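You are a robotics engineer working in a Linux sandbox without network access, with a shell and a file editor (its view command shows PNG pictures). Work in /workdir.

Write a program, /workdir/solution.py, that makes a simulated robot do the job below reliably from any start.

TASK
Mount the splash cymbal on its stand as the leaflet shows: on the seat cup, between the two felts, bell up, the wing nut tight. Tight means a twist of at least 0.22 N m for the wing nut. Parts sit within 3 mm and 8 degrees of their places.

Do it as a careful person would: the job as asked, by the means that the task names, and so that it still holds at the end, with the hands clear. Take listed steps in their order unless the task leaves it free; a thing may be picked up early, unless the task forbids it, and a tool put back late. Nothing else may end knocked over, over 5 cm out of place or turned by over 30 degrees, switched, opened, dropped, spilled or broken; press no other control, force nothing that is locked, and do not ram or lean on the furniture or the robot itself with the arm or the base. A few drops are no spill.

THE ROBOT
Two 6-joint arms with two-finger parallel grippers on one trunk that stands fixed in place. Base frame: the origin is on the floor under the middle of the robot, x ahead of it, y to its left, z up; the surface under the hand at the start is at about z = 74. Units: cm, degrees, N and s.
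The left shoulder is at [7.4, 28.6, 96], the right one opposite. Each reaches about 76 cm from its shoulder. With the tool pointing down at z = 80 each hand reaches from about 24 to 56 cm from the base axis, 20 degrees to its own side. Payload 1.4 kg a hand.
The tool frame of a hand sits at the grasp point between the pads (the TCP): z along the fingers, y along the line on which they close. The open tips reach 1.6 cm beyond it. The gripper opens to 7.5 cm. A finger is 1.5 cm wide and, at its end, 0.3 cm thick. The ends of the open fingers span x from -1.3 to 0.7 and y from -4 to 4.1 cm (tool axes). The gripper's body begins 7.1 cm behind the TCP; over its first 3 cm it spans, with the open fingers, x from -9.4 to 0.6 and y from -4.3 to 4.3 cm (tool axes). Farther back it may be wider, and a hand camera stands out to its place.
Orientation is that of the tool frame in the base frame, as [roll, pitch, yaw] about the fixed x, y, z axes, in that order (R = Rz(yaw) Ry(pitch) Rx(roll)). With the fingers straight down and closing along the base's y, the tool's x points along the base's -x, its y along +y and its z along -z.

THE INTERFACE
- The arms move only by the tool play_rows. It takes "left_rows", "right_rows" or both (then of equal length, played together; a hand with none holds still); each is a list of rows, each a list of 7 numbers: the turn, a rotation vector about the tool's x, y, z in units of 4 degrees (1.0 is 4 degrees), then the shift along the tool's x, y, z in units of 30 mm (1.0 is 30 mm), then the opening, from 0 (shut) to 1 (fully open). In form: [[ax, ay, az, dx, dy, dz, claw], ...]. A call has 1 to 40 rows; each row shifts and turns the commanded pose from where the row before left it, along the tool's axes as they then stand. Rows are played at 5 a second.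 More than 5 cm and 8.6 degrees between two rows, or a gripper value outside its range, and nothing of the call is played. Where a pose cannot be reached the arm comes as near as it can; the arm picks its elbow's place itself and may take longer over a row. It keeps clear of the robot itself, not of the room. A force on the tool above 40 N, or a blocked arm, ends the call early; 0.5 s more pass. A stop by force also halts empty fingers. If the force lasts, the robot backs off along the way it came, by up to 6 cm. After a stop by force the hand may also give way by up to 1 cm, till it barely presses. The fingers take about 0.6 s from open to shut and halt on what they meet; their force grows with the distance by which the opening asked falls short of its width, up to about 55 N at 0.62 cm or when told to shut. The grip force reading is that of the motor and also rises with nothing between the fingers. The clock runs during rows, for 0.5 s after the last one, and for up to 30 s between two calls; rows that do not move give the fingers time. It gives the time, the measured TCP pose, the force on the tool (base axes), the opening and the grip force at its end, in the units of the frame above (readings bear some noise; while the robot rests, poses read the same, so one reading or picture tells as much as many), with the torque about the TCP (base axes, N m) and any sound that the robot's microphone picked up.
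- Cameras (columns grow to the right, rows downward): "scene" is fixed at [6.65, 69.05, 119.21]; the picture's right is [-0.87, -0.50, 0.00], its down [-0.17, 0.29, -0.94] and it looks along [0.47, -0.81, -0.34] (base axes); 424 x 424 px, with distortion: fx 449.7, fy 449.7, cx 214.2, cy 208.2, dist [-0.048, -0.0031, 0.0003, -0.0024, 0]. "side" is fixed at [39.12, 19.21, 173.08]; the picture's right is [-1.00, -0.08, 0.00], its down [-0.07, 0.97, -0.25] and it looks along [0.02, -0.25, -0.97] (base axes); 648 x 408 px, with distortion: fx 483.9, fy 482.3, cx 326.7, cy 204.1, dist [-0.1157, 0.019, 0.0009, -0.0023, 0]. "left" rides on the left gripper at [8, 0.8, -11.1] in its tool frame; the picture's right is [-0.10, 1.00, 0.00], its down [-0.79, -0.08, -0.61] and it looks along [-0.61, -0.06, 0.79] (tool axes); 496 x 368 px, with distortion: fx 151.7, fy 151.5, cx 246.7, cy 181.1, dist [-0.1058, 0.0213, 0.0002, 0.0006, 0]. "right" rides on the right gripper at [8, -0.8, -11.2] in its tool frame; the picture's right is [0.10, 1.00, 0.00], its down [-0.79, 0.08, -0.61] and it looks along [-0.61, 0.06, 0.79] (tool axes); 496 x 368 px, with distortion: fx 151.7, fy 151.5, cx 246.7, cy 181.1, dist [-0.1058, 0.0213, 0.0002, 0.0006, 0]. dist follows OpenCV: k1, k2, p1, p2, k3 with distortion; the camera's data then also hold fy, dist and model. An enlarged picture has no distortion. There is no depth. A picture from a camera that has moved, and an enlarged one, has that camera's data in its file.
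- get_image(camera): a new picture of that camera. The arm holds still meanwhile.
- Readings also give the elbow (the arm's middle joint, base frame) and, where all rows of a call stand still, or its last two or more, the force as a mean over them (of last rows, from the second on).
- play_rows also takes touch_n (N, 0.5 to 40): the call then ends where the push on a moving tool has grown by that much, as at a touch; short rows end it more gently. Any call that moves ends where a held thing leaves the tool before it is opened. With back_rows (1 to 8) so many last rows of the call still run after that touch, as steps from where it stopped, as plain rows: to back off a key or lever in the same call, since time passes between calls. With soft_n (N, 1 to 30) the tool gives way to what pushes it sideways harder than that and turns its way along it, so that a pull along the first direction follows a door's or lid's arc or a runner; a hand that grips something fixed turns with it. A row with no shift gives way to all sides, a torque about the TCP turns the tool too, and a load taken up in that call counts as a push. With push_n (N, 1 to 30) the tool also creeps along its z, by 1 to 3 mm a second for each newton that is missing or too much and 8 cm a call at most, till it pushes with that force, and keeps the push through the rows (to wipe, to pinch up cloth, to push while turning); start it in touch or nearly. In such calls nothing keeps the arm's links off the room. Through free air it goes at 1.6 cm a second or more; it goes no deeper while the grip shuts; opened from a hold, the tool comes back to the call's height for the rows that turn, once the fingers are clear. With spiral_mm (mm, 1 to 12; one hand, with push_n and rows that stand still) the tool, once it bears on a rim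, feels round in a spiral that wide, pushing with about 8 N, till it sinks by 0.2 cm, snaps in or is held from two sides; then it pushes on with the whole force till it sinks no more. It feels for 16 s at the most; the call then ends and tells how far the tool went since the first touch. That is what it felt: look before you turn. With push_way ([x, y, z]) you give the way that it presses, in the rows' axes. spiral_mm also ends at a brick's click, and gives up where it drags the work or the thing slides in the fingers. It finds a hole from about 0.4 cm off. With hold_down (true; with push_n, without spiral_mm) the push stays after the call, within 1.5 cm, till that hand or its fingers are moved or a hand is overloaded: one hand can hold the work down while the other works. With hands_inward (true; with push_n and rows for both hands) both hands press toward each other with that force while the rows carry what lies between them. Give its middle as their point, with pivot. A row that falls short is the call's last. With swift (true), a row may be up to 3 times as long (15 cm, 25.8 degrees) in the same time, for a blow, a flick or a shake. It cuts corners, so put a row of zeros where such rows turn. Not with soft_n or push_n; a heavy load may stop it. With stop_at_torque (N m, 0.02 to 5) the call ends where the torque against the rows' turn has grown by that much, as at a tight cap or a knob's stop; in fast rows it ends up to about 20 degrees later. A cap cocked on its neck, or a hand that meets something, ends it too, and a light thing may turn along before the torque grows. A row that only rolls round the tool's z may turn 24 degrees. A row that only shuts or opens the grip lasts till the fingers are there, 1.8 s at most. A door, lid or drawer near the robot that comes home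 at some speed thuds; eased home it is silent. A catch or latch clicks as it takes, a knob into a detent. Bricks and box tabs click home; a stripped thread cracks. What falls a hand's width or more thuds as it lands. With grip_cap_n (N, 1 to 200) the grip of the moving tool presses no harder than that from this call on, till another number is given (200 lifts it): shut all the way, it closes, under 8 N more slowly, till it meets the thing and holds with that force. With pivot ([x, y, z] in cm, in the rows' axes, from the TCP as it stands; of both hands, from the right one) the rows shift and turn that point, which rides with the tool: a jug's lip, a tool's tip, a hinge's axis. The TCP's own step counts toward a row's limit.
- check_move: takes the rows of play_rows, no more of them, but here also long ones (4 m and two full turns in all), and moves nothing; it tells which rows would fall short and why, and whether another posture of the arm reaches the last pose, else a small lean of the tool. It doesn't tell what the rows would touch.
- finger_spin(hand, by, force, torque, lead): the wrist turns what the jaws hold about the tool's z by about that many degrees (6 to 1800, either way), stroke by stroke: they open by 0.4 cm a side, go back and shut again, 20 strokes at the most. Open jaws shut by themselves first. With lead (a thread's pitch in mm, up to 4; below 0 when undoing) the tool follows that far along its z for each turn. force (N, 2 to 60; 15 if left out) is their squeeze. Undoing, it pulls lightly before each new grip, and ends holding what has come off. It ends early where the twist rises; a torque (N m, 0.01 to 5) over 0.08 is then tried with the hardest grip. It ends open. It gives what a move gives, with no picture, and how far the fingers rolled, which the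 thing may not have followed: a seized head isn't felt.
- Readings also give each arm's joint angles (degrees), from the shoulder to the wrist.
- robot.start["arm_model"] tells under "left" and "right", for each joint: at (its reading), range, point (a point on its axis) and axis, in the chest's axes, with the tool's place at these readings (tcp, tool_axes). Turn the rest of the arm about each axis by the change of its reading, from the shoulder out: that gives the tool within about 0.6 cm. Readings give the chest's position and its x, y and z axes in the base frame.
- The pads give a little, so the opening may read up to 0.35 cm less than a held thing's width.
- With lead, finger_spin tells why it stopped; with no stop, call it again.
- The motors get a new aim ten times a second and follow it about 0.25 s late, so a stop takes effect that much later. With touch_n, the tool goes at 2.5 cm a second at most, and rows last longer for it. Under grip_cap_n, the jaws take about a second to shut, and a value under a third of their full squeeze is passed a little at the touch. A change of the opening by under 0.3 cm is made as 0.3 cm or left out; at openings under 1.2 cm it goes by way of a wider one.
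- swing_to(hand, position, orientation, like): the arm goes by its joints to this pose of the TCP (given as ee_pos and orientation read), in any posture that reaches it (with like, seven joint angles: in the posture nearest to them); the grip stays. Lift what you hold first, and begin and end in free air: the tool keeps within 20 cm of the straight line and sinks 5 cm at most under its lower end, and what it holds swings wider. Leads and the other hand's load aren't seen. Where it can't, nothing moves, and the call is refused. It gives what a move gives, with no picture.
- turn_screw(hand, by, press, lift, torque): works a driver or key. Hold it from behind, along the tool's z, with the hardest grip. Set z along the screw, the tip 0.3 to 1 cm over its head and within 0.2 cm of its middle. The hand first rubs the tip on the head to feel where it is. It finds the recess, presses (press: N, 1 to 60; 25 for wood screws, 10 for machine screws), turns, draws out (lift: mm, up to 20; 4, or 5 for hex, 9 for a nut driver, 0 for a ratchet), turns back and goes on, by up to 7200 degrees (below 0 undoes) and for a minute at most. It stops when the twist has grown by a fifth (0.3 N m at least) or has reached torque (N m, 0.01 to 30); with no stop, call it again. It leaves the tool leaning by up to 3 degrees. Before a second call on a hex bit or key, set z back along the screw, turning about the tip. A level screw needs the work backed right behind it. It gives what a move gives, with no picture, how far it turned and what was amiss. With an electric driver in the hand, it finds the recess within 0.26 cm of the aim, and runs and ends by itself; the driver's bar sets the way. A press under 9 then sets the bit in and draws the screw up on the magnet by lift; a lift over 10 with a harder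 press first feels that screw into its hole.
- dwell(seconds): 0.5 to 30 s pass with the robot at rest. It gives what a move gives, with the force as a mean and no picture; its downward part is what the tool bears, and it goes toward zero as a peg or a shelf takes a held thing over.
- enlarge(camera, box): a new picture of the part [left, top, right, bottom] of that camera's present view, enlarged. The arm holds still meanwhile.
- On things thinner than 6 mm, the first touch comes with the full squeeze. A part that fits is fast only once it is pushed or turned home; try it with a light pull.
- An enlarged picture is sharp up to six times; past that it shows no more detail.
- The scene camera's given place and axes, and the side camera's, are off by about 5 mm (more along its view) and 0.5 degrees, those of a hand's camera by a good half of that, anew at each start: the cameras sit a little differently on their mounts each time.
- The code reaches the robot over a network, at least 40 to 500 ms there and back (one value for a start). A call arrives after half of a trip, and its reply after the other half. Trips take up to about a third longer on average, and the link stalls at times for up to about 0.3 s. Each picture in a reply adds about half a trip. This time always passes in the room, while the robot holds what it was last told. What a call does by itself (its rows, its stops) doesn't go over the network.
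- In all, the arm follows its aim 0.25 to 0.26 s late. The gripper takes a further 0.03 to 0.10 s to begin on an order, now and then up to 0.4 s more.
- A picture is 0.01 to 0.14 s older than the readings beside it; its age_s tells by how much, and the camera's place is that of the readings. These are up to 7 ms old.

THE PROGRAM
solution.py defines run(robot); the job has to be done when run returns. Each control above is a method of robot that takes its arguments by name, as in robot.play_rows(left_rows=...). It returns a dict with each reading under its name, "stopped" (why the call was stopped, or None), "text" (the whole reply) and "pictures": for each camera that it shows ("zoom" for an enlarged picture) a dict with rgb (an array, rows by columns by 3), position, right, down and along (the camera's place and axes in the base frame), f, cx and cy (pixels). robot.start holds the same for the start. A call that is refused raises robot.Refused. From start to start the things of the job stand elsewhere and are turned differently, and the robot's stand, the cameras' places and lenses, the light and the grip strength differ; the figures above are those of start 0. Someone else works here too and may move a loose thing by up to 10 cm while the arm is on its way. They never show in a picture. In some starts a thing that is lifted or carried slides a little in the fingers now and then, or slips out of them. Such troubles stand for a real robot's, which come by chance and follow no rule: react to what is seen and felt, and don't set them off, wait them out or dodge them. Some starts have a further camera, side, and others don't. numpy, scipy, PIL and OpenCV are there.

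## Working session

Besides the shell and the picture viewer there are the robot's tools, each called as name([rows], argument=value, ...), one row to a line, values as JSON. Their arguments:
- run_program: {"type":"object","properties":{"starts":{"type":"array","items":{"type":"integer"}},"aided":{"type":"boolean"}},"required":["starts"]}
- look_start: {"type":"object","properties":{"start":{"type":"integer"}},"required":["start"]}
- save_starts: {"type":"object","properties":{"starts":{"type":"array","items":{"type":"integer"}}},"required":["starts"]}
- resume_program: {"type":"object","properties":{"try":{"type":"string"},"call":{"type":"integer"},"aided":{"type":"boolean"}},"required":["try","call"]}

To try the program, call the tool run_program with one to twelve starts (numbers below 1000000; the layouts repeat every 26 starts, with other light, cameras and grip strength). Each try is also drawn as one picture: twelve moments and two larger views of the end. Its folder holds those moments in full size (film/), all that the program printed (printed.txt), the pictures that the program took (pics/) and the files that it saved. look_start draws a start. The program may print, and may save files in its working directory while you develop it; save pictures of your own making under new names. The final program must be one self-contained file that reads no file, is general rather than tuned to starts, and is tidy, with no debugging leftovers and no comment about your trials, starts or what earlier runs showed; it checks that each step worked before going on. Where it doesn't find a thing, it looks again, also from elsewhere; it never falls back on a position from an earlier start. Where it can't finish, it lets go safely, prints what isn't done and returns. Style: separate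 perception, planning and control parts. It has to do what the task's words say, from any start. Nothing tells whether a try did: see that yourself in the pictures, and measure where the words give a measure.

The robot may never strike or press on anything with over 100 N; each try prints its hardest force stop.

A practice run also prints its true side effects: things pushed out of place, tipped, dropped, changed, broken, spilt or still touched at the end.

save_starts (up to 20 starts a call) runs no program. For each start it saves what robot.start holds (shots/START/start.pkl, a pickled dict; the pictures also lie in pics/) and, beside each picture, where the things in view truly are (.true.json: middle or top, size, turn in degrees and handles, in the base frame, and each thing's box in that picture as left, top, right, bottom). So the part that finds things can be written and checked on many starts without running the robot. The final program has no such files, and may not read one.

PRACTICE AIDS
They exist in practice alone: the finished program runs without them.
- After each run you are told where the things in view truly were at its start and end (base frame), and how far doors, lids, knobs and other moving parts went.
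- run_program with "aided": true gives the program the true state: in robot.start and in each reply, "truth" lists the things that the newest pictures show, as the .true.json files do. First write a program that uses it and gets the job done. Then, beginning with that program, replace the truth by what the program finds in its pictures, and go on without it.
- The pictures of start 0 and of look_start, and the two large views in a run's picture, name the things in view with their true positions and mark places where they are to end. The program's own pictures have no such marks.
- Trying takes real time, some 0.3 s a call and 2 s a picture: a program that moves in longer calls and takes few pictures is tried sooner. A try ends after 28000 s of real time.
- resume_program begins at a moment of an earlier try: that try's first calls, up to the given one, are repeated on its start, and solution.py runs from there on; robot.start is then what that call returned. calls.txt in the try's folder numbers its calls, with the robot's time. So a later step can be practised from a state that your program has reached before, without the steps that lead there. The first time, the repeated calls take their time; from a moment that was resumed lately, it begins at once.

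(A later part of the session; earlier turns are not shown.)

```bash
cd /workdir; cat src/e_planning.py
```

```text
# ======================================================================================
# Planning
# ======================================================================================

LYING = 55  # the tilt from which a part has to be stood up


class Setback(Exception):
    """A step did not work out."""


class Impasse(Exception):
    """A step did not work out however often it was tried."""


class Chain:
    """Forward and inverse kinematics of one arm, for many postures at once."""
    JOINTS = [0, 1, 3, 4, 5, 6]
    STRETCHED = 23  # the elbow's angle at which the arm is all but straight

    def __init__(self, start, side):
        model = start["arm_model"][side]
        chest = Pose(start["chest position"], np.array(start["chest axes"]).T)
        self.home = np.radians(model["at"])[self.JOINTS]
        self.low, self.high = np.radians(model["range"])[self.JOINTS].T
        self.low[2] = np.radians(self.STRETCHED)
        self.points = chest.out(model["point"])[self.JOINTS]
        self.axes = unit(np.array(model["axis"]) @ chest.R.T)[self.JOINTS]
        self.tool = Pose(chest.out(model["tcp"]), turn(turn_of(chest.R @ np.array(model["tool_axes"]).T)))

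    def frames(self, q):
        """Tool position, tool axes, Jacobian and joint places for each row of q."""
        q = np.atleast_2d(q)
        R, t = np.tile(np.eye(3), (len(q), 1, 1)), np.zeros((len(q), 3))
        points, axes = [], []
        for point, axis, angle in zip(self.points, self.axes, (q - self.home).T):
            points.append(R @ point + t)
            axes.append(R @ axis)
            R = R @ turn(angle[:, None] * axis)
            t = points[-1] - R @ point
        p, points, axes = R @ self.tool.p + t, np.stack(points, 1), np.stack(axes, 1)
        jacobian = np.concatenate([np.cross(axes, p[:, None] - points), axes], 2).transpose(0, 2, 1)
        return p, R @ self.tool.R, jacobian, points

    def poses(self, q):
        return [Pose(p, R) for p, R in zip(*self.frames(q)[:2])]

    def solve(self, poses, seed):
        """Joint angles for each pose, and how far they fall short of it."""
        goal_p, goal_R = np.array([a.p for a in poses]), np.array([a.R for a in poses])
        q = np.broadcast_to(seed, (len(poses), 6)).copy()
        weight = np.array([1, 1, 1, 20, 20, 20.0])
        for _ in range(60):
            p, R, jacobian, _ = self.frames(q)
            miss = np.c_[goal_p - p, turn_of(goal_R @ R.transpose(0, 2, 1))] * weight
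            if abs(miss).max() < 1e-4:
                break
            Jt = jacobian.transpose(0, 2, 1) * weight
            step = np.linalg.solve(Jt @ Jt.transpose(0, 2, 1) + 0.05 * np.eye(6), Jt @ miss[..., None])[..., 0]
            q = np.clip(q + step / np.maximum(abs(step).max(1, keepdims=True) / 0.3, 1), self.low, self.high)
        return q, np.linalg.norm(miss, axis=1)

    def margin(self, q):
        """Degrees to the nearest joint limit; those of a stretched elbow gain little and count less."""
        return np.degrees(np.minimum((q - self.low) / [1, 1, 3, 1, 1, 1], self.high - q).min(-1))

    def links(self, q):
        """Points along the forearm and the wrist."""
        joints = self.frames(q)[3]
        return np.hstack([np.linspace(joints[:, i], joints[:, i + 1], n, axis=1) for i, n in ((2, 9), (3, 4), (4, 3))])

    def balls(self, q):
        """The same, with points in the hand."""
        p, R = self.frames(q)[:2]
        return np.hstack([self.links(q), p[:, None] + HAND_BALLS @ R.transpose(0, 2, 1)])


def way_in(part, pose):
    """The poses that lead to a grip; the first is the one to look from."""
    if part.kind is CYMBAL:
        out, ahead = part.outward(pose.p), pose.R[:, 2]
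        return [pose.shifted(d) for d in (9 * UP - 4 * out - 2 * ahead, 7 * UP + 3.5 * out, 3.5 * out, 0)]
    return [pose.shifted(height * upward(pose)) for height in (4, 1.2, 0)]


def way_out(part, pose):
    if part.kind is CYMBAL:
        return [pose.shifted(up * UP + 3.5 * part.outward(pose.p)) for up in (0, 3)]
    return [pose.shifted(0.8 * upward(pose) - 2.2 * pose.R[:, 2])]


def upward(hand):
    """The steepest way up along the faces of the fingers."""
    return unit(UP - hand.R[2, 1] * hand.R[:, 1])


def upright(hand, held, place):
    """The pose to which a hand has to go so that what it holds stands upright at a place."""
    return Pose(place, turn_between(held.R[:, 2], UP) @ held.R) @ held.inv() @ hand


def offering(part, hand, held, place):
    """The pose that holds a part ready for the rod, with its hole at a place."""
    pose = upright(hand, held, place - part.kind.hole * UP)
    return pose.turned(turn(unit(np.cross(UP, pose.R[:, 2])) * np.radians(part.grip.dip)), place)


def aimed(part, axes):
    """The poses with some given axes that aim at a part."""
    return [Pose(part.hold - R @ part.grip.pad, R) for R in axes]


def astride(nut, azimuth, lean):
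    """The pose from which a nut on the rod is turned."""
    R = leaning(azimuth, lean)
    return Pose(nut.pose.out(1.4 * UP) - R @ NUT.grip.pad, R)


class Planner:
    """Chooses hand poses that the arms reach and that keep clear of the scene."""
    CLEAR = 2.5  # room round a travelling hand
    EASY_REACH, ASIDE = 43, 21  # ahead of the robot and beside the stand, where a part can be gripped from any side
    DETOURS = [(0, 0), (5, 0), (11, 0), (18, 0), (0, 6), (6, 7), (13, 9), (21, 9)]  # up, back
    BOWS = list(product((8, 16, 24), (0, 10)))  # up, outward
    VIEWPOINTS = [(-16, 18, 24, -10, 18), (-5, 25, 20, -25, 25), (-13, 32, 24, -15, 18)]  # from the board; azimuth, lean

    def __init__(self, scene):
        self.scene = scene
        self.scatter = 0.0  # chance added to the costs, so that a choice that keeps failing is varied

    def cheapest(self, options, complaint):
        """The option with the least cost, which is its first entry; gives the other entries."""
        best = min(options, key=lambda option: option[0] + self.scatter * RANDOM.random(), default=None)
        if best is None:
            raise Setback(complaint)
        return best[1:]

    def margins(self, arm, poses):
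        """Degrees to the nearest joint limit at each pose; below zero where the arm cannot take it."""
        q, short = arm.joints_for(poses)
        return np.where((short < 0.02) & (self.link_room(arm, q) > 0.3), arm.chain.margin(q), -1)

    def link_room(self, arm, q):
        """The distance from the forearm and the wrist to the things, the table and the trunk, in each posture."""
        links = arm.chain.links(q)
        near = KDTree(self.scene.obstacles(arm.load)).query(links)[0]
        gaps = near, links[..., 2] - BOARD_Z, self.before_leaflet(links), TRUNK.distance(arm.chain.balls(q))
        return np.hstack(gaps).min(1) - LINK_RADIUS

    def arm_room(self, arm, solids, q):
        """The distance from an arm and the solids of its hand to the other arm, in each posture."""
        other = self.scene.other(arm)
        balls = other.chain.balls(other.q)[0]
        local = np.array([pose.into(balls) for pose in arm.bias.true_poses(q)])
        links = KDTree(balls).query(arm.chain.links(q))[0] - LINK_RADIUS
        return np.hstack([links] + [solid.distance(local) for solid in solids]).min(1) - LINK_RADIUS

    def before_leaflet(self, x):
        x = self.scene.board.pose.into(x)
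        return LEAFLET_GAP + 0.5 * x[..., 2] - x[..., 0]

    def heights(self, solids, poses):
        corners = np.vstack([solid.points for solid in solids])
        placed = np.array([pose.out(corners) for pose in poses])
        return (placed[..., 2] - self.scene.ground(placed)).min(1)

    def room(self, solids, poses, apart):
        """The distance from some solids to the leaflet and to all things but one, at each pose."""
        points, corners = self.scene.obstacles(apart), np.vstack([solid.points for solid in solids])
        leaflet = self.before_leaflet(np.array([pose.out(corners) for pose in poses])).min(1)
        local = np.array([pose.into(points) for pose in poses])
        return np.min([leaflet] + [solid.distance(local).min(1) for solid in solids], axis=0)

    def crowding(self, arm, legs):
        """By how much a route comes too near to anything; near its ends less room will do."""
        solids = hand_solids(arm.width) + [HAND_CAMERA]
        if arm.load:
            solids.append(Hull(arm.pose.into(arm.load.points())))
        path = np.vstack([np.linspace(a, b, int(np.degrees(abs(b - a).max()) / 3) + 2) for a, b in zip(legs, legs[1:])])
        poses = arm.bias.true_poses(path)
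        room = np.min([self.room(solids, poses, arm.load), self.heights(solids, poses), self.link_room(arm, path),
                       self.arm_room(arm, solids, path)], axis=0)
        way = np.r_[0, np.cumsum(length(np.diff([pose.p for pose in poses], axis=0)))]
        needed = np.minimum(room[0] + 0.1 * way, room[-1] + 0.1 * (way[-1] - way)) - 0.1
        return max((np.minimum(needed, self.CLEAR) - room).max(), 0)

    def route(self, arm, goal):
        """Postures that lead to a goal, where need be by way of points above or behind its ends or its middle.

        A load is rather lifted to its height first than carried up on a slant.
        """
        ends = []
        for pose in arm.pose, goal:
            backward = -unit(pose.R[:, 2] * [1, 1, 0])
            q, short = arm.joints_for([pose.shifted(up * UP + back * backward) for up, back in self.DETOURS])
            ends.append(q[short < 0.02])
        if short[0] >= 0.02:
            raise Setback(f"the {arm.side} arm does not reach its goal")
        middle = arm.bias.true_poses((arm.q + ends[1][:1]) / 2)[0]
        q, short = arm.joints_for([middle.shifted([0, out * arm.sign, up]) for up, out in self.BOWS])
        routes = [np.array([arm.q, a, b, ends[1][0]])
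                  for a, b in product([arm.q, *ends[0], *q[short < 0.02]], ends[1])]
        efforts = [length(np.diff(legs, axis=0)).sum() for legs in routes]
        if arm.load:
            efforts += 0.05 * np.maximum([goal.p[2] - arm.bias.true_poses(legs[1])[0].p[2] for legs in routes], 0)
        best, least = None, np.inf
        for i in np.argsort(efforts):
            if efforts[i] < least and (cost := efforts[i] + 3 * self.crowding(arm, routes[i])) < least:
                best, least = routes[i], cost
        if self.crowding(arm, best) > self.CLEAR - 0.5:
            raise Setback(f"the {arm.side} arm has no clear way")
        return [b for a, b in zip(best, best[1:]) if length(b - a) > 0.003]

    def swivel(self, arm, poses, centre):
        """The middle and the half width of the turns about a vertical axis that keep some poses in reach."""
        yaws = np.arange(0, 360, 5)
        margins = self.margins(arm, [pose.turned(yawed(yaw), centre) for yaw in yaws for pose in poses])
        blocked = yaws[margins.reshape(len(yaws), -1).min(1) < 3]
        gaps = np.diff(np.r_[blocked, blocked[0] + 360])
        return wrapped(blocked[gaps.argmax()] + gaps.max() / 2), gaps.max() / 2 - 5

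    def threading(self, arm, part, hand, held):
        """The pose that holds a part over the rod, and the half width of the arm's swivel there.

        It lies in the middle of the swivel; for the nut, at the end from which it is screwed on.
        """
        top = self.scene.on_rod(ROD_TOP)
        poses = [offering(part, hand, held, top + height * UP) for height in (2.2, -part.grip.depth)]
        middle, half = self.swivel(arm, poses, top)
        return poses[0].turned(yawed(middle + np.clip(half - 5, 0, 50) * (part.kind is NUT)), top), half

    def across(self, arm, place):
        """How far a place lies on the other arm's side of the stand."""
        return max(arm.sign * (self.scene.stand.pose.p - place)[1], 0)

    def grips(self, arm, part, poses):
        """Those poses in which an arm can close on a part, raised clear of the ground and each with its cost."""
        solids = hand_solids(part.grip.opening) + [HAND_CAMERA]
        lifts = np.maximum(0.2 - self.heights(solids, poses), 0)
        ways = [way_in(part, pose.shifted(lift * UP)) for pose, lift in zip(poses, lifts)]
        margins = np.min([self.margins(arm, stage) for stage in zip(*ways)], axis=0)
        remote = length(part.hold - arm.chain.points[0]) / 30 + np.sqrt(self.across(arm, part.origin) / 2.5)
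        for way, lift, margin in zip(ways, lifts, margins):
            if margin > 2 and lift < 0.5 and (room := self.room(solids, way, part).min()) > 0.15:
                yield 3 / np.sqrt(margin) + 2 * max(1.5 - room, 0) + remote + lift, way[-1]

    def takings(self, part):
        """Ways to take a part with the most useful grip that it allows where it lies; notes that grip."""
        kind, tilt = part.kind, part.pose.tilt()
        for part.grip, plan, suitable in ((kind.grip, self.grasps, tilt < LYING),
                                          (kind.by_faces, self.scoops, kind is CYMBAL),
                                          (kind.by_faces, self.rightings, kind is not CYMBAL and tilt > 30),
                                          (ANYHOW, self.snatches, kind is not CYMBAL)):
            if suitable and (options := list(plan(part))):
                return options
        part.grip = kind.grip
        return []

    def grasps(self, part):
        """Ways to take a part that stands or leans to the rod: cost, arm and pose."""
        kind, tilt = part.kind, turn_between(UP, part.pose.R[:, 2])
        azimuths = bearing(tilt.T @ part.pose.R[:, 0]) + np.array([-90, 90]) if kind is NUT else range(-180, 180, 10)
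        frames = [np.eye(3)] if part.pose.tilt() < 6 else [tilt] if kind is CYMBAL else [tilt, np.eye(3)]
        for arm, lean, frame in product(self.scene.arms, kind.leans, frames):
            axes = [frame @ leaning(azimuth, lean, kind.roll * arm.sign) for azimuth in azimuths]
            yield from self.deliveries(arm, part, self.grips(arm, part, aimed(part, axes)), 2 * len(frames) - 1)

    def scoops(self, part):
        """Ways to slip a finger under the rim of a fallen cymbal, where it stands off the ground."""
        rims = part.pose.out(circle(CYMBAL.radius, 0.07, 24))
        for arm, roll in product(self.scene.arms, (-90, 90)):
            poses = []
            for rim, skew, lean in product(rims, (-35, 0, 35), (70, 60, 45, 25)):
                R = leaning(bearing(part.pose.p - rim) + skew, lean, roll)
                poses.append(Pose(rim + R @ [0, np.sign(R[2, 1]) * part.grip.opening / 2, 0], R))
            grips = [(cost + 10 * (1 + pose.R[:, 2] @ part.outward(pose.p)), pose)
                     for cost, pose in self.grips(arm, part, poses)]
            yield from self.deliveries(arm, part, grips, 3)

    def deliveries(self, arm, part, grips, count):
        """The best few of some grips, with the cost of bringing the part to the rod added."""
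        for cost, pose in sorted(grips, key=lambda grip: grip[0])[:count]:
            over_rod, half = self.threading(arm, part, pose, part.gripped(pose))
            narrow = max((60 if part.kind is NUT else 25) - half, 0) / 10
            if half >= 0:
                yield cost + narrow + abs(180 - over_rod.tilt() - part.kind.leans[0]) / 15, arm, pose

    def rightings(self, part):
        """Ways to take a lying part by its faces and stand it up."""
        _, flank, axis = part.pose.R.T
        down = -flank * np.sign(flank[2]) if part.kind is NUT else unit(axis * axis[2] - UP)
        leans = np.radians(range(-20, 21, 10) if part.kind is NUT else range(-50, 51, 10))
        for arm, closing in product(self.scene.arms, (axis, -axis)):
            poses = aimed(part, [turn(axis * lean) @ np.c_[np.cross(closing, down), closing, down] for lean in leans])
            grips = [(cost + length(pose.R[:, 2] - down), pose) for cost, pose in self.grips(arm, part, poses)]
            yield from self.transfers(arm, part, grips)

    def snatches(self, part):
        """Ways to take a part anyhow and put it down elsewhere."""
        for arm, lean, sector in product(self.scene.arms, (10, 30, 42, 49), range(-180, 180, 60)):
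            axes = [leaning(azimuth, lean) for azimuth in range(sector, sector + 60, 10)]
            yield from self.transfers(arm, part, self.grips(arm, part, aimed(part, axes)))

    def transfers(self, arm, part, grips):
        """The best of some grips, with the cost of putting the part down added."""
        for cost, pose in sorted(grips, key=lambda grip: grip[0])[:1]:
            for ending in sorted(ending for ending, _ in self.setting_down(arm, part, pose, part.pose))[:1]:
                yield cost + ending, arm, pose

    def free_spot(self, part):
        """Where a part is put down: the cymbal on its peg, any other on the board, in the open and in easy reach."""
        if part.kind is CYMBAL:
            return self.scene.peg.pose.p + (PEG_HEIGHT + CYMBAL.hole) * UP
        spots = self.scene.board.pose.out(block(range(-7, 6), range(-24, 25), [0]))
        room = KDTree(self.scene.obstacles(part)[:, :2]).query(spots[:, :2])[0]
        y = self.scene.stand.pose.p[1]
        wish = [self.EASY_REACH, y + np.copysign(self.ASIDE, part.origin[1] - y), BOARD_Z]
        return spots[(length(spots - wish) + 4 * np.maximum(6 - room, 0)).argmin()]

    def placings(self, arm, part, hand, held):
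        """Poses in which a held part touches its free spot, each with its cost.

        One that leans a little falls upright by itself. One that cannot be stood up at once
        is laid with its top toward the robot, from where it can.
        """
        spot = self.free_spot(part)
        if part.kind is CYMBAL:
            yield from ((0, offering(part, hand, held, spot).turned(yawed(yaw), spot)) for yaw in range(0, 360, 5))
            return
        level = upright(hand, held, spot)
        dipping, outward = unit(np.cross(UP, level.R[:, 2])), unit((spot - arm.chain.points[0]) * [1, 1, 0])
        ways = [(abs(tilt) / 10 if abs(tilt) < LYING else 17, level.turned(turn(dipping * np.radians(tilt)), spot))
                for tilt in (*np.arange(-part.kind.steady, part.kind.steady + 1, 7.5), -115, -90, 90, 115)]
        ways.append((15 if held.tilt() < 150 else 30, hand.shifted(spot - held.p)))
        for (cost, pose), yaw in product(ways, range(0, 360, 15)):
            pose = pose.turned(yawed(yaw), spot)
            placed = Thing(part.solids, pose @ hand.inv() @ held)
            cost += (placed.pose.tilt() > LYING) * 4 * placed.pose.R[:, 2] @ outward
            yield cost, pose.shifted((spot[2] - placed.points()[:, 2].min()) * UP)

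    def setting_down(self, arm, part, hand, held):
        """Those placings that the arm can make, raised where the hand would meet the ground."""
        shut, opened = (hand_solids(width) + [HAND_CAMERA] for width in (part.grip.widths[1], part.grip.opening))
        costs, poses = zip(*self.placings(arm, part, hand, held))
        drops = np.maximum(-self.heights(shut, poses), 0)
        poses = [pose.shifted(drop * UP) for pose, drop in zip(poses, drops)]
        margins = np.minimum(*(self.margins(arm, [pose.shifted(up * UP) for pose in poses]) for up in (0, 4)))
        for pose, cost, margin, drop in zip(poses, costs, margins, drops):
            if margin > 2 and drop < 1 and (room := self.room(opened, [pose], part)[0]) > 0.15:
                yield cost + 3 / np.sqrt(margin) + 2 * max(1.5 - room, 0) + 6 * drop, pose

    def dragging(self, part):
        """The arm and the poses that slide a fallen cymbal by its bell, past the peg, to the board's end."""
        x, y, z = self.scene.board.pose.into(part.pose.p)
        goal = self.scene.board.pose.out([np.copysign(max(abs(x), 9.5), x), np.copysign(BOARD_HALF[1] - 2, y), z])
        options = []
        for arm, azimuth, lean in product(self.scene.arms, (-25, 0, 25), (10, 25, 40)):
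            R = leaning(azimuth, lean)
            poses = [Pose(place + 0.7 * UP - R @ [0.5, 0, 1.6], R) for place in np.linspace(part.pose.p, goal, 16)]
            margin = self.margins(arm, [poses[0].shifted(4 * UP), *poses]).min()
            if margin > 2 and self.room(hand_solids(BELL_WIDTH) + [HAND_CAMERA], poses, part).min() > 0.15:
                options.append((3 / np.sqrt(margin) + (abs(azimuth) + lean) / 50, arm, poses))
        return self.cheapest(options, "the cymbal is out of reach")

    def strokes(self, nut):
        """The arm and the lean with which the nut is best turned, and the middle and half width of their swivel.

        The swivel has to span a quarter turn and the way by which the fingers may slip round the hub.
        """
        options = []
        for arm, lean in product(self.scene.arms, (33, 40, 47)):
            pose = astride(nut, 0, lean)
            middle, half = self.swivel(arm, [pose.shifted(up * UP) for up in (-1.2, 0.2)], nut.pose.p)
            if half >= 50 and self.margins(arm, [astride(nut, middle, lean).shifted(3 * UP)])[0] > 2:
                cost = (lean - 33) ** 2 / 30 + max(70 - half, 0) / 10 + max(58 - half, 0) / 2
                options.append((cost, arm, lean, middle, min(half, 66)))
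        return self.cheapest(options, "the wing nut is out of reach")

    def post(self, arm):
        """From where a hand watches the other one work at the rod."""
        place = self.scene.on_rod(ROD_TOP) + [-2, 19 * arm.sign, 4]
        poses = [Pose(place, leaning(-15 * arm.sign, lean)) for lean in (28, 38, 48)]
        return poses[np.minimum(self.margins(arm, poses), 8).argmax()]

    def viewpoints(self, part):
        arms = sorted(self.scene.arms, key=lambda arm: length(arm.chain.points[0] - part.pose.p))
        for (x, y, z, azimuth, lean), arm in product(self.VIEWPOINTS, arms):
            pose = Pose(self.scene.board.pose.p + [x, y * arm.sign, z], leaning(azimuth * arm.sign, lean))
            if self.margins(arm, [pose])[0] > 2:
                yield arm, pose

    @staticmethod
    def rest(arm):
        return Pose([28, 36 * arm.sign, 100], leaning(0, 18))
```

```bash
cd /workdir; cat src/a_geometry.py src/b_shapes.py
```

```text
"""Mount a splash cymbal on its stand: seat cup, felt, cymbal, felt, wing nut.

Perception fits the outlines of known shapes to the hand cameras' pictures, planning picks
hand poses and routes that are reachable and clear, control moves the soft arms and does the
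steps. Lengths are in cm. Azimuths, leans and tilts are in degrees, rotation vectors and
joint angles in radians.
"""
from itertools import product
from typing import NamedTuple

import cv2
import numpy as np
from scipy.ndimage import (binary_erosion, gaussian_filter, gaussian_filter1d, maximum_filter, maximum_filter1d,
                           percentile_filter)
from scipy.spatial import ConvexHull, KDTree
from scipy.spatial.transform import Rotation


# ======================================================================================
# Geometry
# ======================================================================================

UP = np.array([0.0, 0.0, 1.0])


def length(v):
    return np.linalg.norm(v, axis=-1)


def unit(v):
    return v / (length(v)[..., None] + 1e-12)


def turn(vector):
    return Rotation.from_rotvec(vector).as_matrix()


def turn_of(matrix):
    return Rotation.from_matrix(matrix).as_rotvec()


def turn_between(a, b):
    """The shortest rotation that takes the unit vector a to b."""
    axis = np.cross(a, b)
    return turn(unit(axis) * np.arctan2(length(axis), a @ b))


def yawed(degrees):
    return turn(UP * np.radians(degrees))


def bearing(v):
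    return np.degrees(np.arctan2(v[1], v[0]))


def wrapped(degrees, period=360):
    return (degrees + period / 2) % period - period / 2


def leaning(azimuth, lean, roll=0.0):
    """Tool axes with the fingers leaning from straight down toward an azimuth."""
    return Rotation.from_euler("ZYZ", [azimuth, 180 - lean, roll], degrees=True).as_matrix()


def spread(shift, degrees):
    """Standard deviations of a pose: three shifts and three turns."""
    return np.r_[np.broadcast_to(shift, 3), np.radians(np.broadcast_to(degrees, 3))] + 1e-6


def circle(radius, height, count):
    angles = np.linspace(0, 2 * np.pi, count, endpoint=False)
    return np.c_[radius * np.cos(angles), radius * np.sin(angles), np.full(count, height)]


class Pose:
    """A position p and axes R."""

    def __init__(self, p=(0, 0, 0), R=np.eye(3)):
        self.p, self.R = np.array(p, float), np.array(R, float)

    def __matmul__(self, other):
        return Pose(self.out(other.p), self.R @ other.R)

    def inv(self):
        return Pose(-self.p @ self.R, self.R.T)

    def out(self, x):
        return np.asarray(x) @ self.R.T + self.p

    def into(self, x):
        return (np.asarray(x) - self.p) @ self.R

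    def shifted(self, d):
        return Pose(self.p + d, self.R)

    def moved(self, d):
        return Pose(self.p + d[:3], turn(d[3:]) @ self.R)

    def turned(self, R, centre):
        return Pose(centre + R @ (self.p - centre), R @ self.R)

    def minus(self, other):
        return np.r_[self.p - other.p, turn_of(self.R @ other.R.T)]

    def tilt(self):
        return np.degrees(np.arccos(np.clip(self.R[2, 2], -1, 1)))


# ======================================================================================
# Shapes
# ======================================================================================
# A contour is a list of pieces (points, tangents, outward directions, look). The look names
# the colour step across the outline; "edge" stands for any step.

class Lathe:
    """A solid of revolution; its profile runs (radius, height) with the solid on its left."""

    def __init__(self, profile, looks, creases=()):
        self.profile, self.looks, self.creases = np.array(profile, float), looks, creases
        step = np.diff(self.profile, axis=0)
        self.normals = unit(np.c_[step[:, 1], -step[:, 0]])
        rings = [ring for a, b in zip(self.profile, self.profile[1:])
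                 for ring in np.linspace(a, b, int(length(b - a) / 1.5) + 1, endpoint=False)]
        self.points = np.vstack([circle(r, h, int(5 * r) + 4) for r, h in rings])

    def contour(self, eye, spacing):
        return [*self.rims(eye, spacing), *self.flanks(eye, spacing)]

    def rims(self, eye, spacing):
        for i, (r, h) in enumerate(self.profile[1:-1], 1):
            (a, b), (c, d) = self.normals[i - 1:i + 1]
            if self.looks[i] is None or a * d - b * c <= 0:
                continue
            radial = circle(1, 0, int(np.clip(2 * np.pi * r / spacing, 12, 160)))
            x, tangent = r * radial + h * UP, np.cross(UP, radial)
            below, above = a * radial + b * UP, c * radial + d * UP
            sees_below, sees_above = ((n * (eye - x)).sum(1) > 0 for n in (below, above))
            rim, crease = sees_below != sees_above, sees_below & sees_above & (i in self.creases)
            yield x[rim], tangent[rim], (below + above)[rim], self.looks[i]
            yield x[crease], tangent[crease], (below - above)[crease], "edge"

    def flanks(self, eye, spacing):
        for (r0, h0), (r1, h1), (a, b), look in zip(self.profile, self.profile[1:], self.normals, self.looks):
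            if a < 0.3 or look is None:
                continue
            cos = (r0 - b / a * (eye[2] - h0)) / max(length(eye[:2]), 1e-6)
            for side in (1, -1) if abs(cos) < 1 else ():
                radial = yawed(bearing(eye) + side * np.degrees(np.arccos(cos)))[:, 0]
                yield straight(r0 * radial + h0 * UP, r1 * radial + h1 * UP, a * radial + b * UP, look, spacing)

    def hides(self, eye, x):
        d = x - eye
        far = 1 - 0.12 / length(d)
        rise = np.where(abs(d[:, 2]) < 1e-9, 1e-9, d[:, 2])
        hit = np.zeros(len(x), bool)
        for (r0, h0), (r1, h1) in zip(self.profile, self.profile[1:]):
            if h0 == h1:
                t = (h0 - eye[2]) / rise
                r = length(eye[:2] + t[:, None] * d[:, :2])
                hit |= (t > 0) & (t < far) & (r > min(r0, r1)) & (r < max(r0, r1))
                continue
            slope = (r1 - r0) / (h1 - h0)
            r_eye = r0 + slope * (eye[2] - h0)
            a = (d[:, :2] ** 2).sum(1) - (slope * rise) ** 2
            b = d[:, :2] @ eye[:2] - r_eye * slope * rise
            disc = b * b - a * (eye[:2] @ eye[:2] - r_eye ** 2)
            cuts = disc > 1e-3 * a * a / (d * d).sum(1)
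            for sign in (1, -1):
                t = (-b + sign * np.sqrt(np.maximum(disc, 0))) / (a + 1e-12)
                z = eye[2] + t * rise
                hit |= cuts & (t > 0) & (t < far) & (z > min(h0, h1)) & (z < max(h0, h1))
        return hit


class Hull:
    """A convex body."""

    def __init__(self, points):
        self.points = np.array(points, float)
        planes = np.unique(ConvexHull(self.points).equations.round(6), axis=0)
        self.normals, self.offsets = planes[:, :3], -planes[:, 3]

    def hides(self, eye, x):
        rate = (x - eye) @ self.normals.T
        t = (self.offsets - 0.01 - self.normals @ eye) / np.where(abs(rate) < 1e-9, 1e-9, rate)
        return np.where(rate < 0, t, 0).max(1) < np.where(rate >= 0, t, 1).min(1)

    def distance(self, x):
        return (x @ self.normals.T - self.offsets).max(-1)


class Plate(Hull):
    """A convex outline in the x-z plane, drawn out along y."""

    def __init__(self, outline, half):
        super().__init__([(x, y, z) for y in (-half, half) for x, z in outline])
        on_face = abs(self.points @ self.normals.T - self.offsets) < 1e-4
        self.edges = [(self.points[a], self.points[b], np.flatnonzero(on_face[a] & on_face[b]))
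                      for a in range(len(on_face)) for b in range(a) if (on_face[a] & on_face[b]).sum() == 2]

    def contour(self, eye, spacing):
        facing = self.normals @ eye > self.offsets
        return [straight(a, b, self.normals[f] + self.normals[g] * (1 if facing[f] != facing[g] else -1),
                         "edge", spacing) for a, b, (f, g) in self.edges if facing[f] or facing[g]]


class Wire:
    """A bare outline; side tells on which side of it, as it is seen, the body lies."""

    def __init__(self, points, side, look, spacing=0.0):
        self.points, self.side, self.look, self.spacing = np.array(points, float), side, look, spacing

    def contour(self, eye, spacing):
        return [straight(a, b, self.side * unit(np.cross(b - a, eye - a)), self.look, max(spacing, self.spacing))
                for a, b in zip(self.points, self.points[1:])]

    def hides(self, eye, x):
        return np.zeros(len(x), bool)


def straight(a, b, outward, look, spacing):
    count = int(length(b - a) / spacing)
    s = (np.arange(count)[:, None] + 0.5) / max(count, 1)
    return a + s * (b - a), 0 * s + unit(b - a), 0 * s + outward, look


def block(xs, ys, zs):
    return list(product(xs, ys, zs))


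class Thing:
    """Solids at a pose; a soft thing is scaled along its own axes."""

    def __init__(self, solids, pose=Pose()):
        self.solids, self.pose, self.scale = solids, pose, np.ones(3)

    def local(self, x):
        return self.pose.into(x) / self.scale

    def points(self):
        return self.pose.out(np.vstack([solid.points for solid in self.solids]))

    def hides(self, eye, x):
        eye, x = self.local(eye), self.local(x)
        return np.any([solid.hides(eye, x) for solid in self.solids], axis=0)


class Grip(NamedTuple):
    """A way of holding a part."""
    hold: float  # height of the point on the part's axis at which it is aimed
    opening: float
    squeeze: float
    widths: tuple  # least and most opening when it holds
    pad: tuple = (0, 0, 1)  # the point aimed at, in the tool frame
    depth: float = 0.0  # how far below the rod's top it brings the hole; none if it does not serve for mounting
    dip: float = 0.0  # tilt with which the part goes on the rod, to spare the wrist


class Kind(NamedTuple):
    """What a part looks like and how it is handled; heights count from its lower face."""
    name: str
    solids: list
    look: str
    radius: float
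    height: float
    tint: tuple = (0.1, 0.12)  # how much redder than green, and greener than blue it is
    rests: tuple = ((0, 0),)  # tilt and roll of each way in which it can lie
    steady: float = 0.0  # the tilt from which it safely falls upright
    grip: Grip = None  # for taking it where it stands
    by_faces: Grip = None  # for taking it where it has fallen over
    hole: float = 0.0  # height at which the rod enters
    leans: tuple = (32, 39, 25, 45, 18, 50)  # the first is the best
    roll: float = 0.0  # of the left hand


class Part(Thing):
    def __init__(self, kind, seat=None):
        super().__init__(kind.solids)
        self.kind, self.seat, self.grip = kind, seat, kind.grip
        self.known = self.handled = self.mounted = False
        self.origin = None  # where it was last found lying

    @property
    def middle(self):
        return self.pose.out(UP * self.kind.height / 2)

    @property
    def hole(self):
        return self.pose.out(UP * self.kind.hole)

    @property
    def hold(self):
        return self.pose.out(UP * self.grip.hold)

    def outward(self, x):
        """The direction from the part's axis to a point."""
        return self.pose.R @ unit(self.pose.into(x) * [1, 1, 0])

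    def gripped(self, hand):
        """The pose that the part takes when the fingers shut on it."""
        pose, closing, axis = self.pose, hand.R[:, 1], self.pose.R[:, 2]
        flat = turn_between(axis, closing * np.sign(closing @ axis))
        if self.kind is CYMBAL:
            slope = turn(flat @ np.cross(self.outward(hand.p), axis) * np.radians(CYMBAL_SLOPE))
            pose = pose.turned(slope @ flat, pose.p + CYMBAL.radius * self.outward(hand.p))
        elif self.grip is self.kind.by_faces:
            pose = pose.turned(flat, self.hold)
        elif self.grip in (CUP.grip, FELT.grip):
            across = unit(np.cross(closing, axis))
            pose = pose.turned(np.c_[across, closing, np.cross(across, closing)] @ pose.R.T, self.hold)
        return pose.shifted(closing * (closing @ (hand.p - pose.out(UP * self.grip.hold))))


BOARD_Z, BOARD_THICKNESS, BOARD_HALF = 74.9, 0.9, np.array([10.64, 27.62])
COLLAR_TOP, ROD_TOP, PEG_HEIGHT = 12.2, 16.9, 4.8
CYMBAL_SLOPE, BELL_WIDTH = 8.0, 5.8
LEAFLET_GAP = 16.0  # the leaflet leans back from this far behind the board's middle
HUB_RADIUS = 0.945
WING = [(0.9, 0.3), (2, 0.78), (2.27, 1.93), (1.62, 2.37), (0.8, 1.38)]
FOOT_TOP = [(1, 1.8, 5.94), (2.7, 1.6, 1.145)]  # radii, heights
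CYMBAL_TOP = [(2, 2.7, 7.6), (1.33, 0.72, 0.15)]

BOARD = [Wire([(*(BOARD_HALF * s), 0) for s in ((1, -1), (1, 1), (-1, 1), (-1, -1), (1, -1))], 1, "grey", 0.3)]
PEG = [Lathe([(0, 0), (1.5, 0), (1.5, 6), (0.45, 6), (0.45, 6.8), (0, 6.8)], [None] * 6)]
STAND = Kind(
    "stand",
    [Lathe([(0, 0.1), (5.97, 0.15), (5.94, 1.145), (1.8, 1.6), (1, 2.7), (0.795, 2.7), (0.795, 11.32),
            (1.137, 11.32), (1.137, COLLAR_TOP), (0.4, COLLAR_TOP), (0.4, 16.8), (0.3, ROD_TOP), (0, ROD_TOP)],
           [None, "dark", "dark", None, None] + ["edge"] * 7, creases=(8,))],
    "dark", radius=6.0, height=1.6)
CUP = Kind(
    "seat cup",
    [Lathe([(0.45, 0), (1.888, 0.02), (1.888, 0.89), (0.595, 0.89), (0.595, 3.585), (0.45, 3.585), (0.45, 0)],
           ["dark"] * 5 + [None])],
    "dark", radius=1.9, height=3.585, rests=((0, 0), (90, 0), (115.6, 0)), steady=45,
    grip=Grip(2.5, 4.4, 30, (0.8, 1.5), depth=4.5), by_faces=Grip(0.45, 2.6, 30, (0.5, 1.2), (0, 0, 2.5)))
FELT = Kind(
    "felt",
    [Lathe([(0.72, 0), (1.785, 0), (1.785, 1.19), (0.72, 1.19), (0.72, 0)], ["red"] * 3 + ["edge"], creases=(2, 3))],
    "red", radius=1.785, height=1.19, tint=(0.6, 0.08), rests=((0, 0), (90, 0)), steady=45,
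    grip=Grip(0.9, 6.0, 4, (2.3, 3.7), depth=1.6), by_faces=Grip(0.6, 2.8, 4, (0.5, 1.4), (0, 0, 2)))
CYMBAL = Kind(
    "cymbal",
    [Lathe([(0.68, 1.2), (1.95, 1.2), (2.65, 0.62), (7.57, 0), (7.6, 0.15), (2.7, 0.72), (2, 1.33), (0.68, 1.33),
            (0.68, 1.2)], [None] * 3 + ["brass"] * 2 + [None, None, "edge"])],
    "brass", radius=7.6, height=1.33, tint=(0.33, 0.68), rests=((0, 0), (180, 0)), hole=1.2, leans=(85,), roll=-90,
    grip=Grip(1.24, 4.4, 200, (0.06, 0.6), (6.28, 0, 0), depth=2.6, dip=5),
    by_faces=Grip(1.24, 4.4, 200, (0.06, 1.4), (0, 0, 7.6), depth=2.0, dip=15))
CYMBAL_HOLE = [Lathe([(1.5, 1.33), (0.68, 1.33), (0.68, 1.2), (1.5, 1.2)], ["brass"] * 4)]
OVERTURNED = Pose(0.15 * UP, np.diag([1, -1, -1]))  # leaves the cymbal's rim where it is
NUT = Kind(
    "wing nut",
    [Lathe([(0.43, 0), (HUB_RADIUS, 0), (HUB_RADIUS, 1.37), (0.43, 1.37), (0.43, 0)], ["edge"] * 4, creases=(2, 3)),
     Plate(WING, 0.2), Plate([(-x, z) for x, z in WING], 0.2)],
    "edge", radius=2.27, height=2.37, rests=((0, 0), (90, 18), (90, -18), (125, 0)), steady=30,
    grip=Grip(1.55, 6.5, 25, (4.15, 4.8), depth=0.3), by_faces=Grip(0.68, 2.8, 25, (1.0, 2.1), (0, 0, 1.65)))
ANYHOW = Grip(0.65, 6.2, 10, (0.3, 5), (0, 0, 1.6))  # for taking a small part out of an awkward place
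STACK = [(CUP, COLLAR_TOP), (FELT, 13.09), (CYMBAL, 13.09), (FELT, 14.45), (NUT, 15.9)]  # heights on the stand

FINGER_OUTLINE = np.array([(-3.48, 0, -2.2), (-0.6, 0, 1.53), (0.54, 0, 1.55), (0.6, 0.27, 1.6), (0.6, 0.76, -1.15),
                           (0.6, 1.36, -2.6)])
FINGER_SECTIONS = [(1.65, -0.65, 0.33), (-6, -8.6, 2.4), (-7.1, -9.6, 2.4)]  # z, back, thickness
HAND_BODY = [Hull(block((-9.4, 0.7), (-5, 5), (-10.5, -7.1))), Hull(block((-7.6, -1.2), (-3.2, 3.2), (-24, -10)))]
HAND_CAMERA = Hull(block((0, 9.3), (-3, 3), (-15, -10.2)) + block([10.8], (-3, 3), (-15, -12)))
LINK_RADIUS = 4.5
HAND_BALLS = [(-4.4, 0, -10), (7.5, 0, -13), (-2, 0, -3)]  # the hand as balls of that radius
TRUNK = Hull(block((-15, 15.8), (-45, 45), (0, 100)))  # with the shoulders


def finger_wires(width):
    return [Wire((FINGER_OUTLINE + [0, width / 2, 0]) * [1, side, 1], -side, "dark") for side in (1, -1)]


def hand_solids(width):
    fingers = [[point for z, back, thickness in FINGER_SECTIONS
                for point in block((back, 0.68), side * (width / 2 + np.array([-0.03, thickness])), [z])]
               for side in (1, -1)]
    return HAND_BODY + [Hull(finger) for finger in fingers]
```

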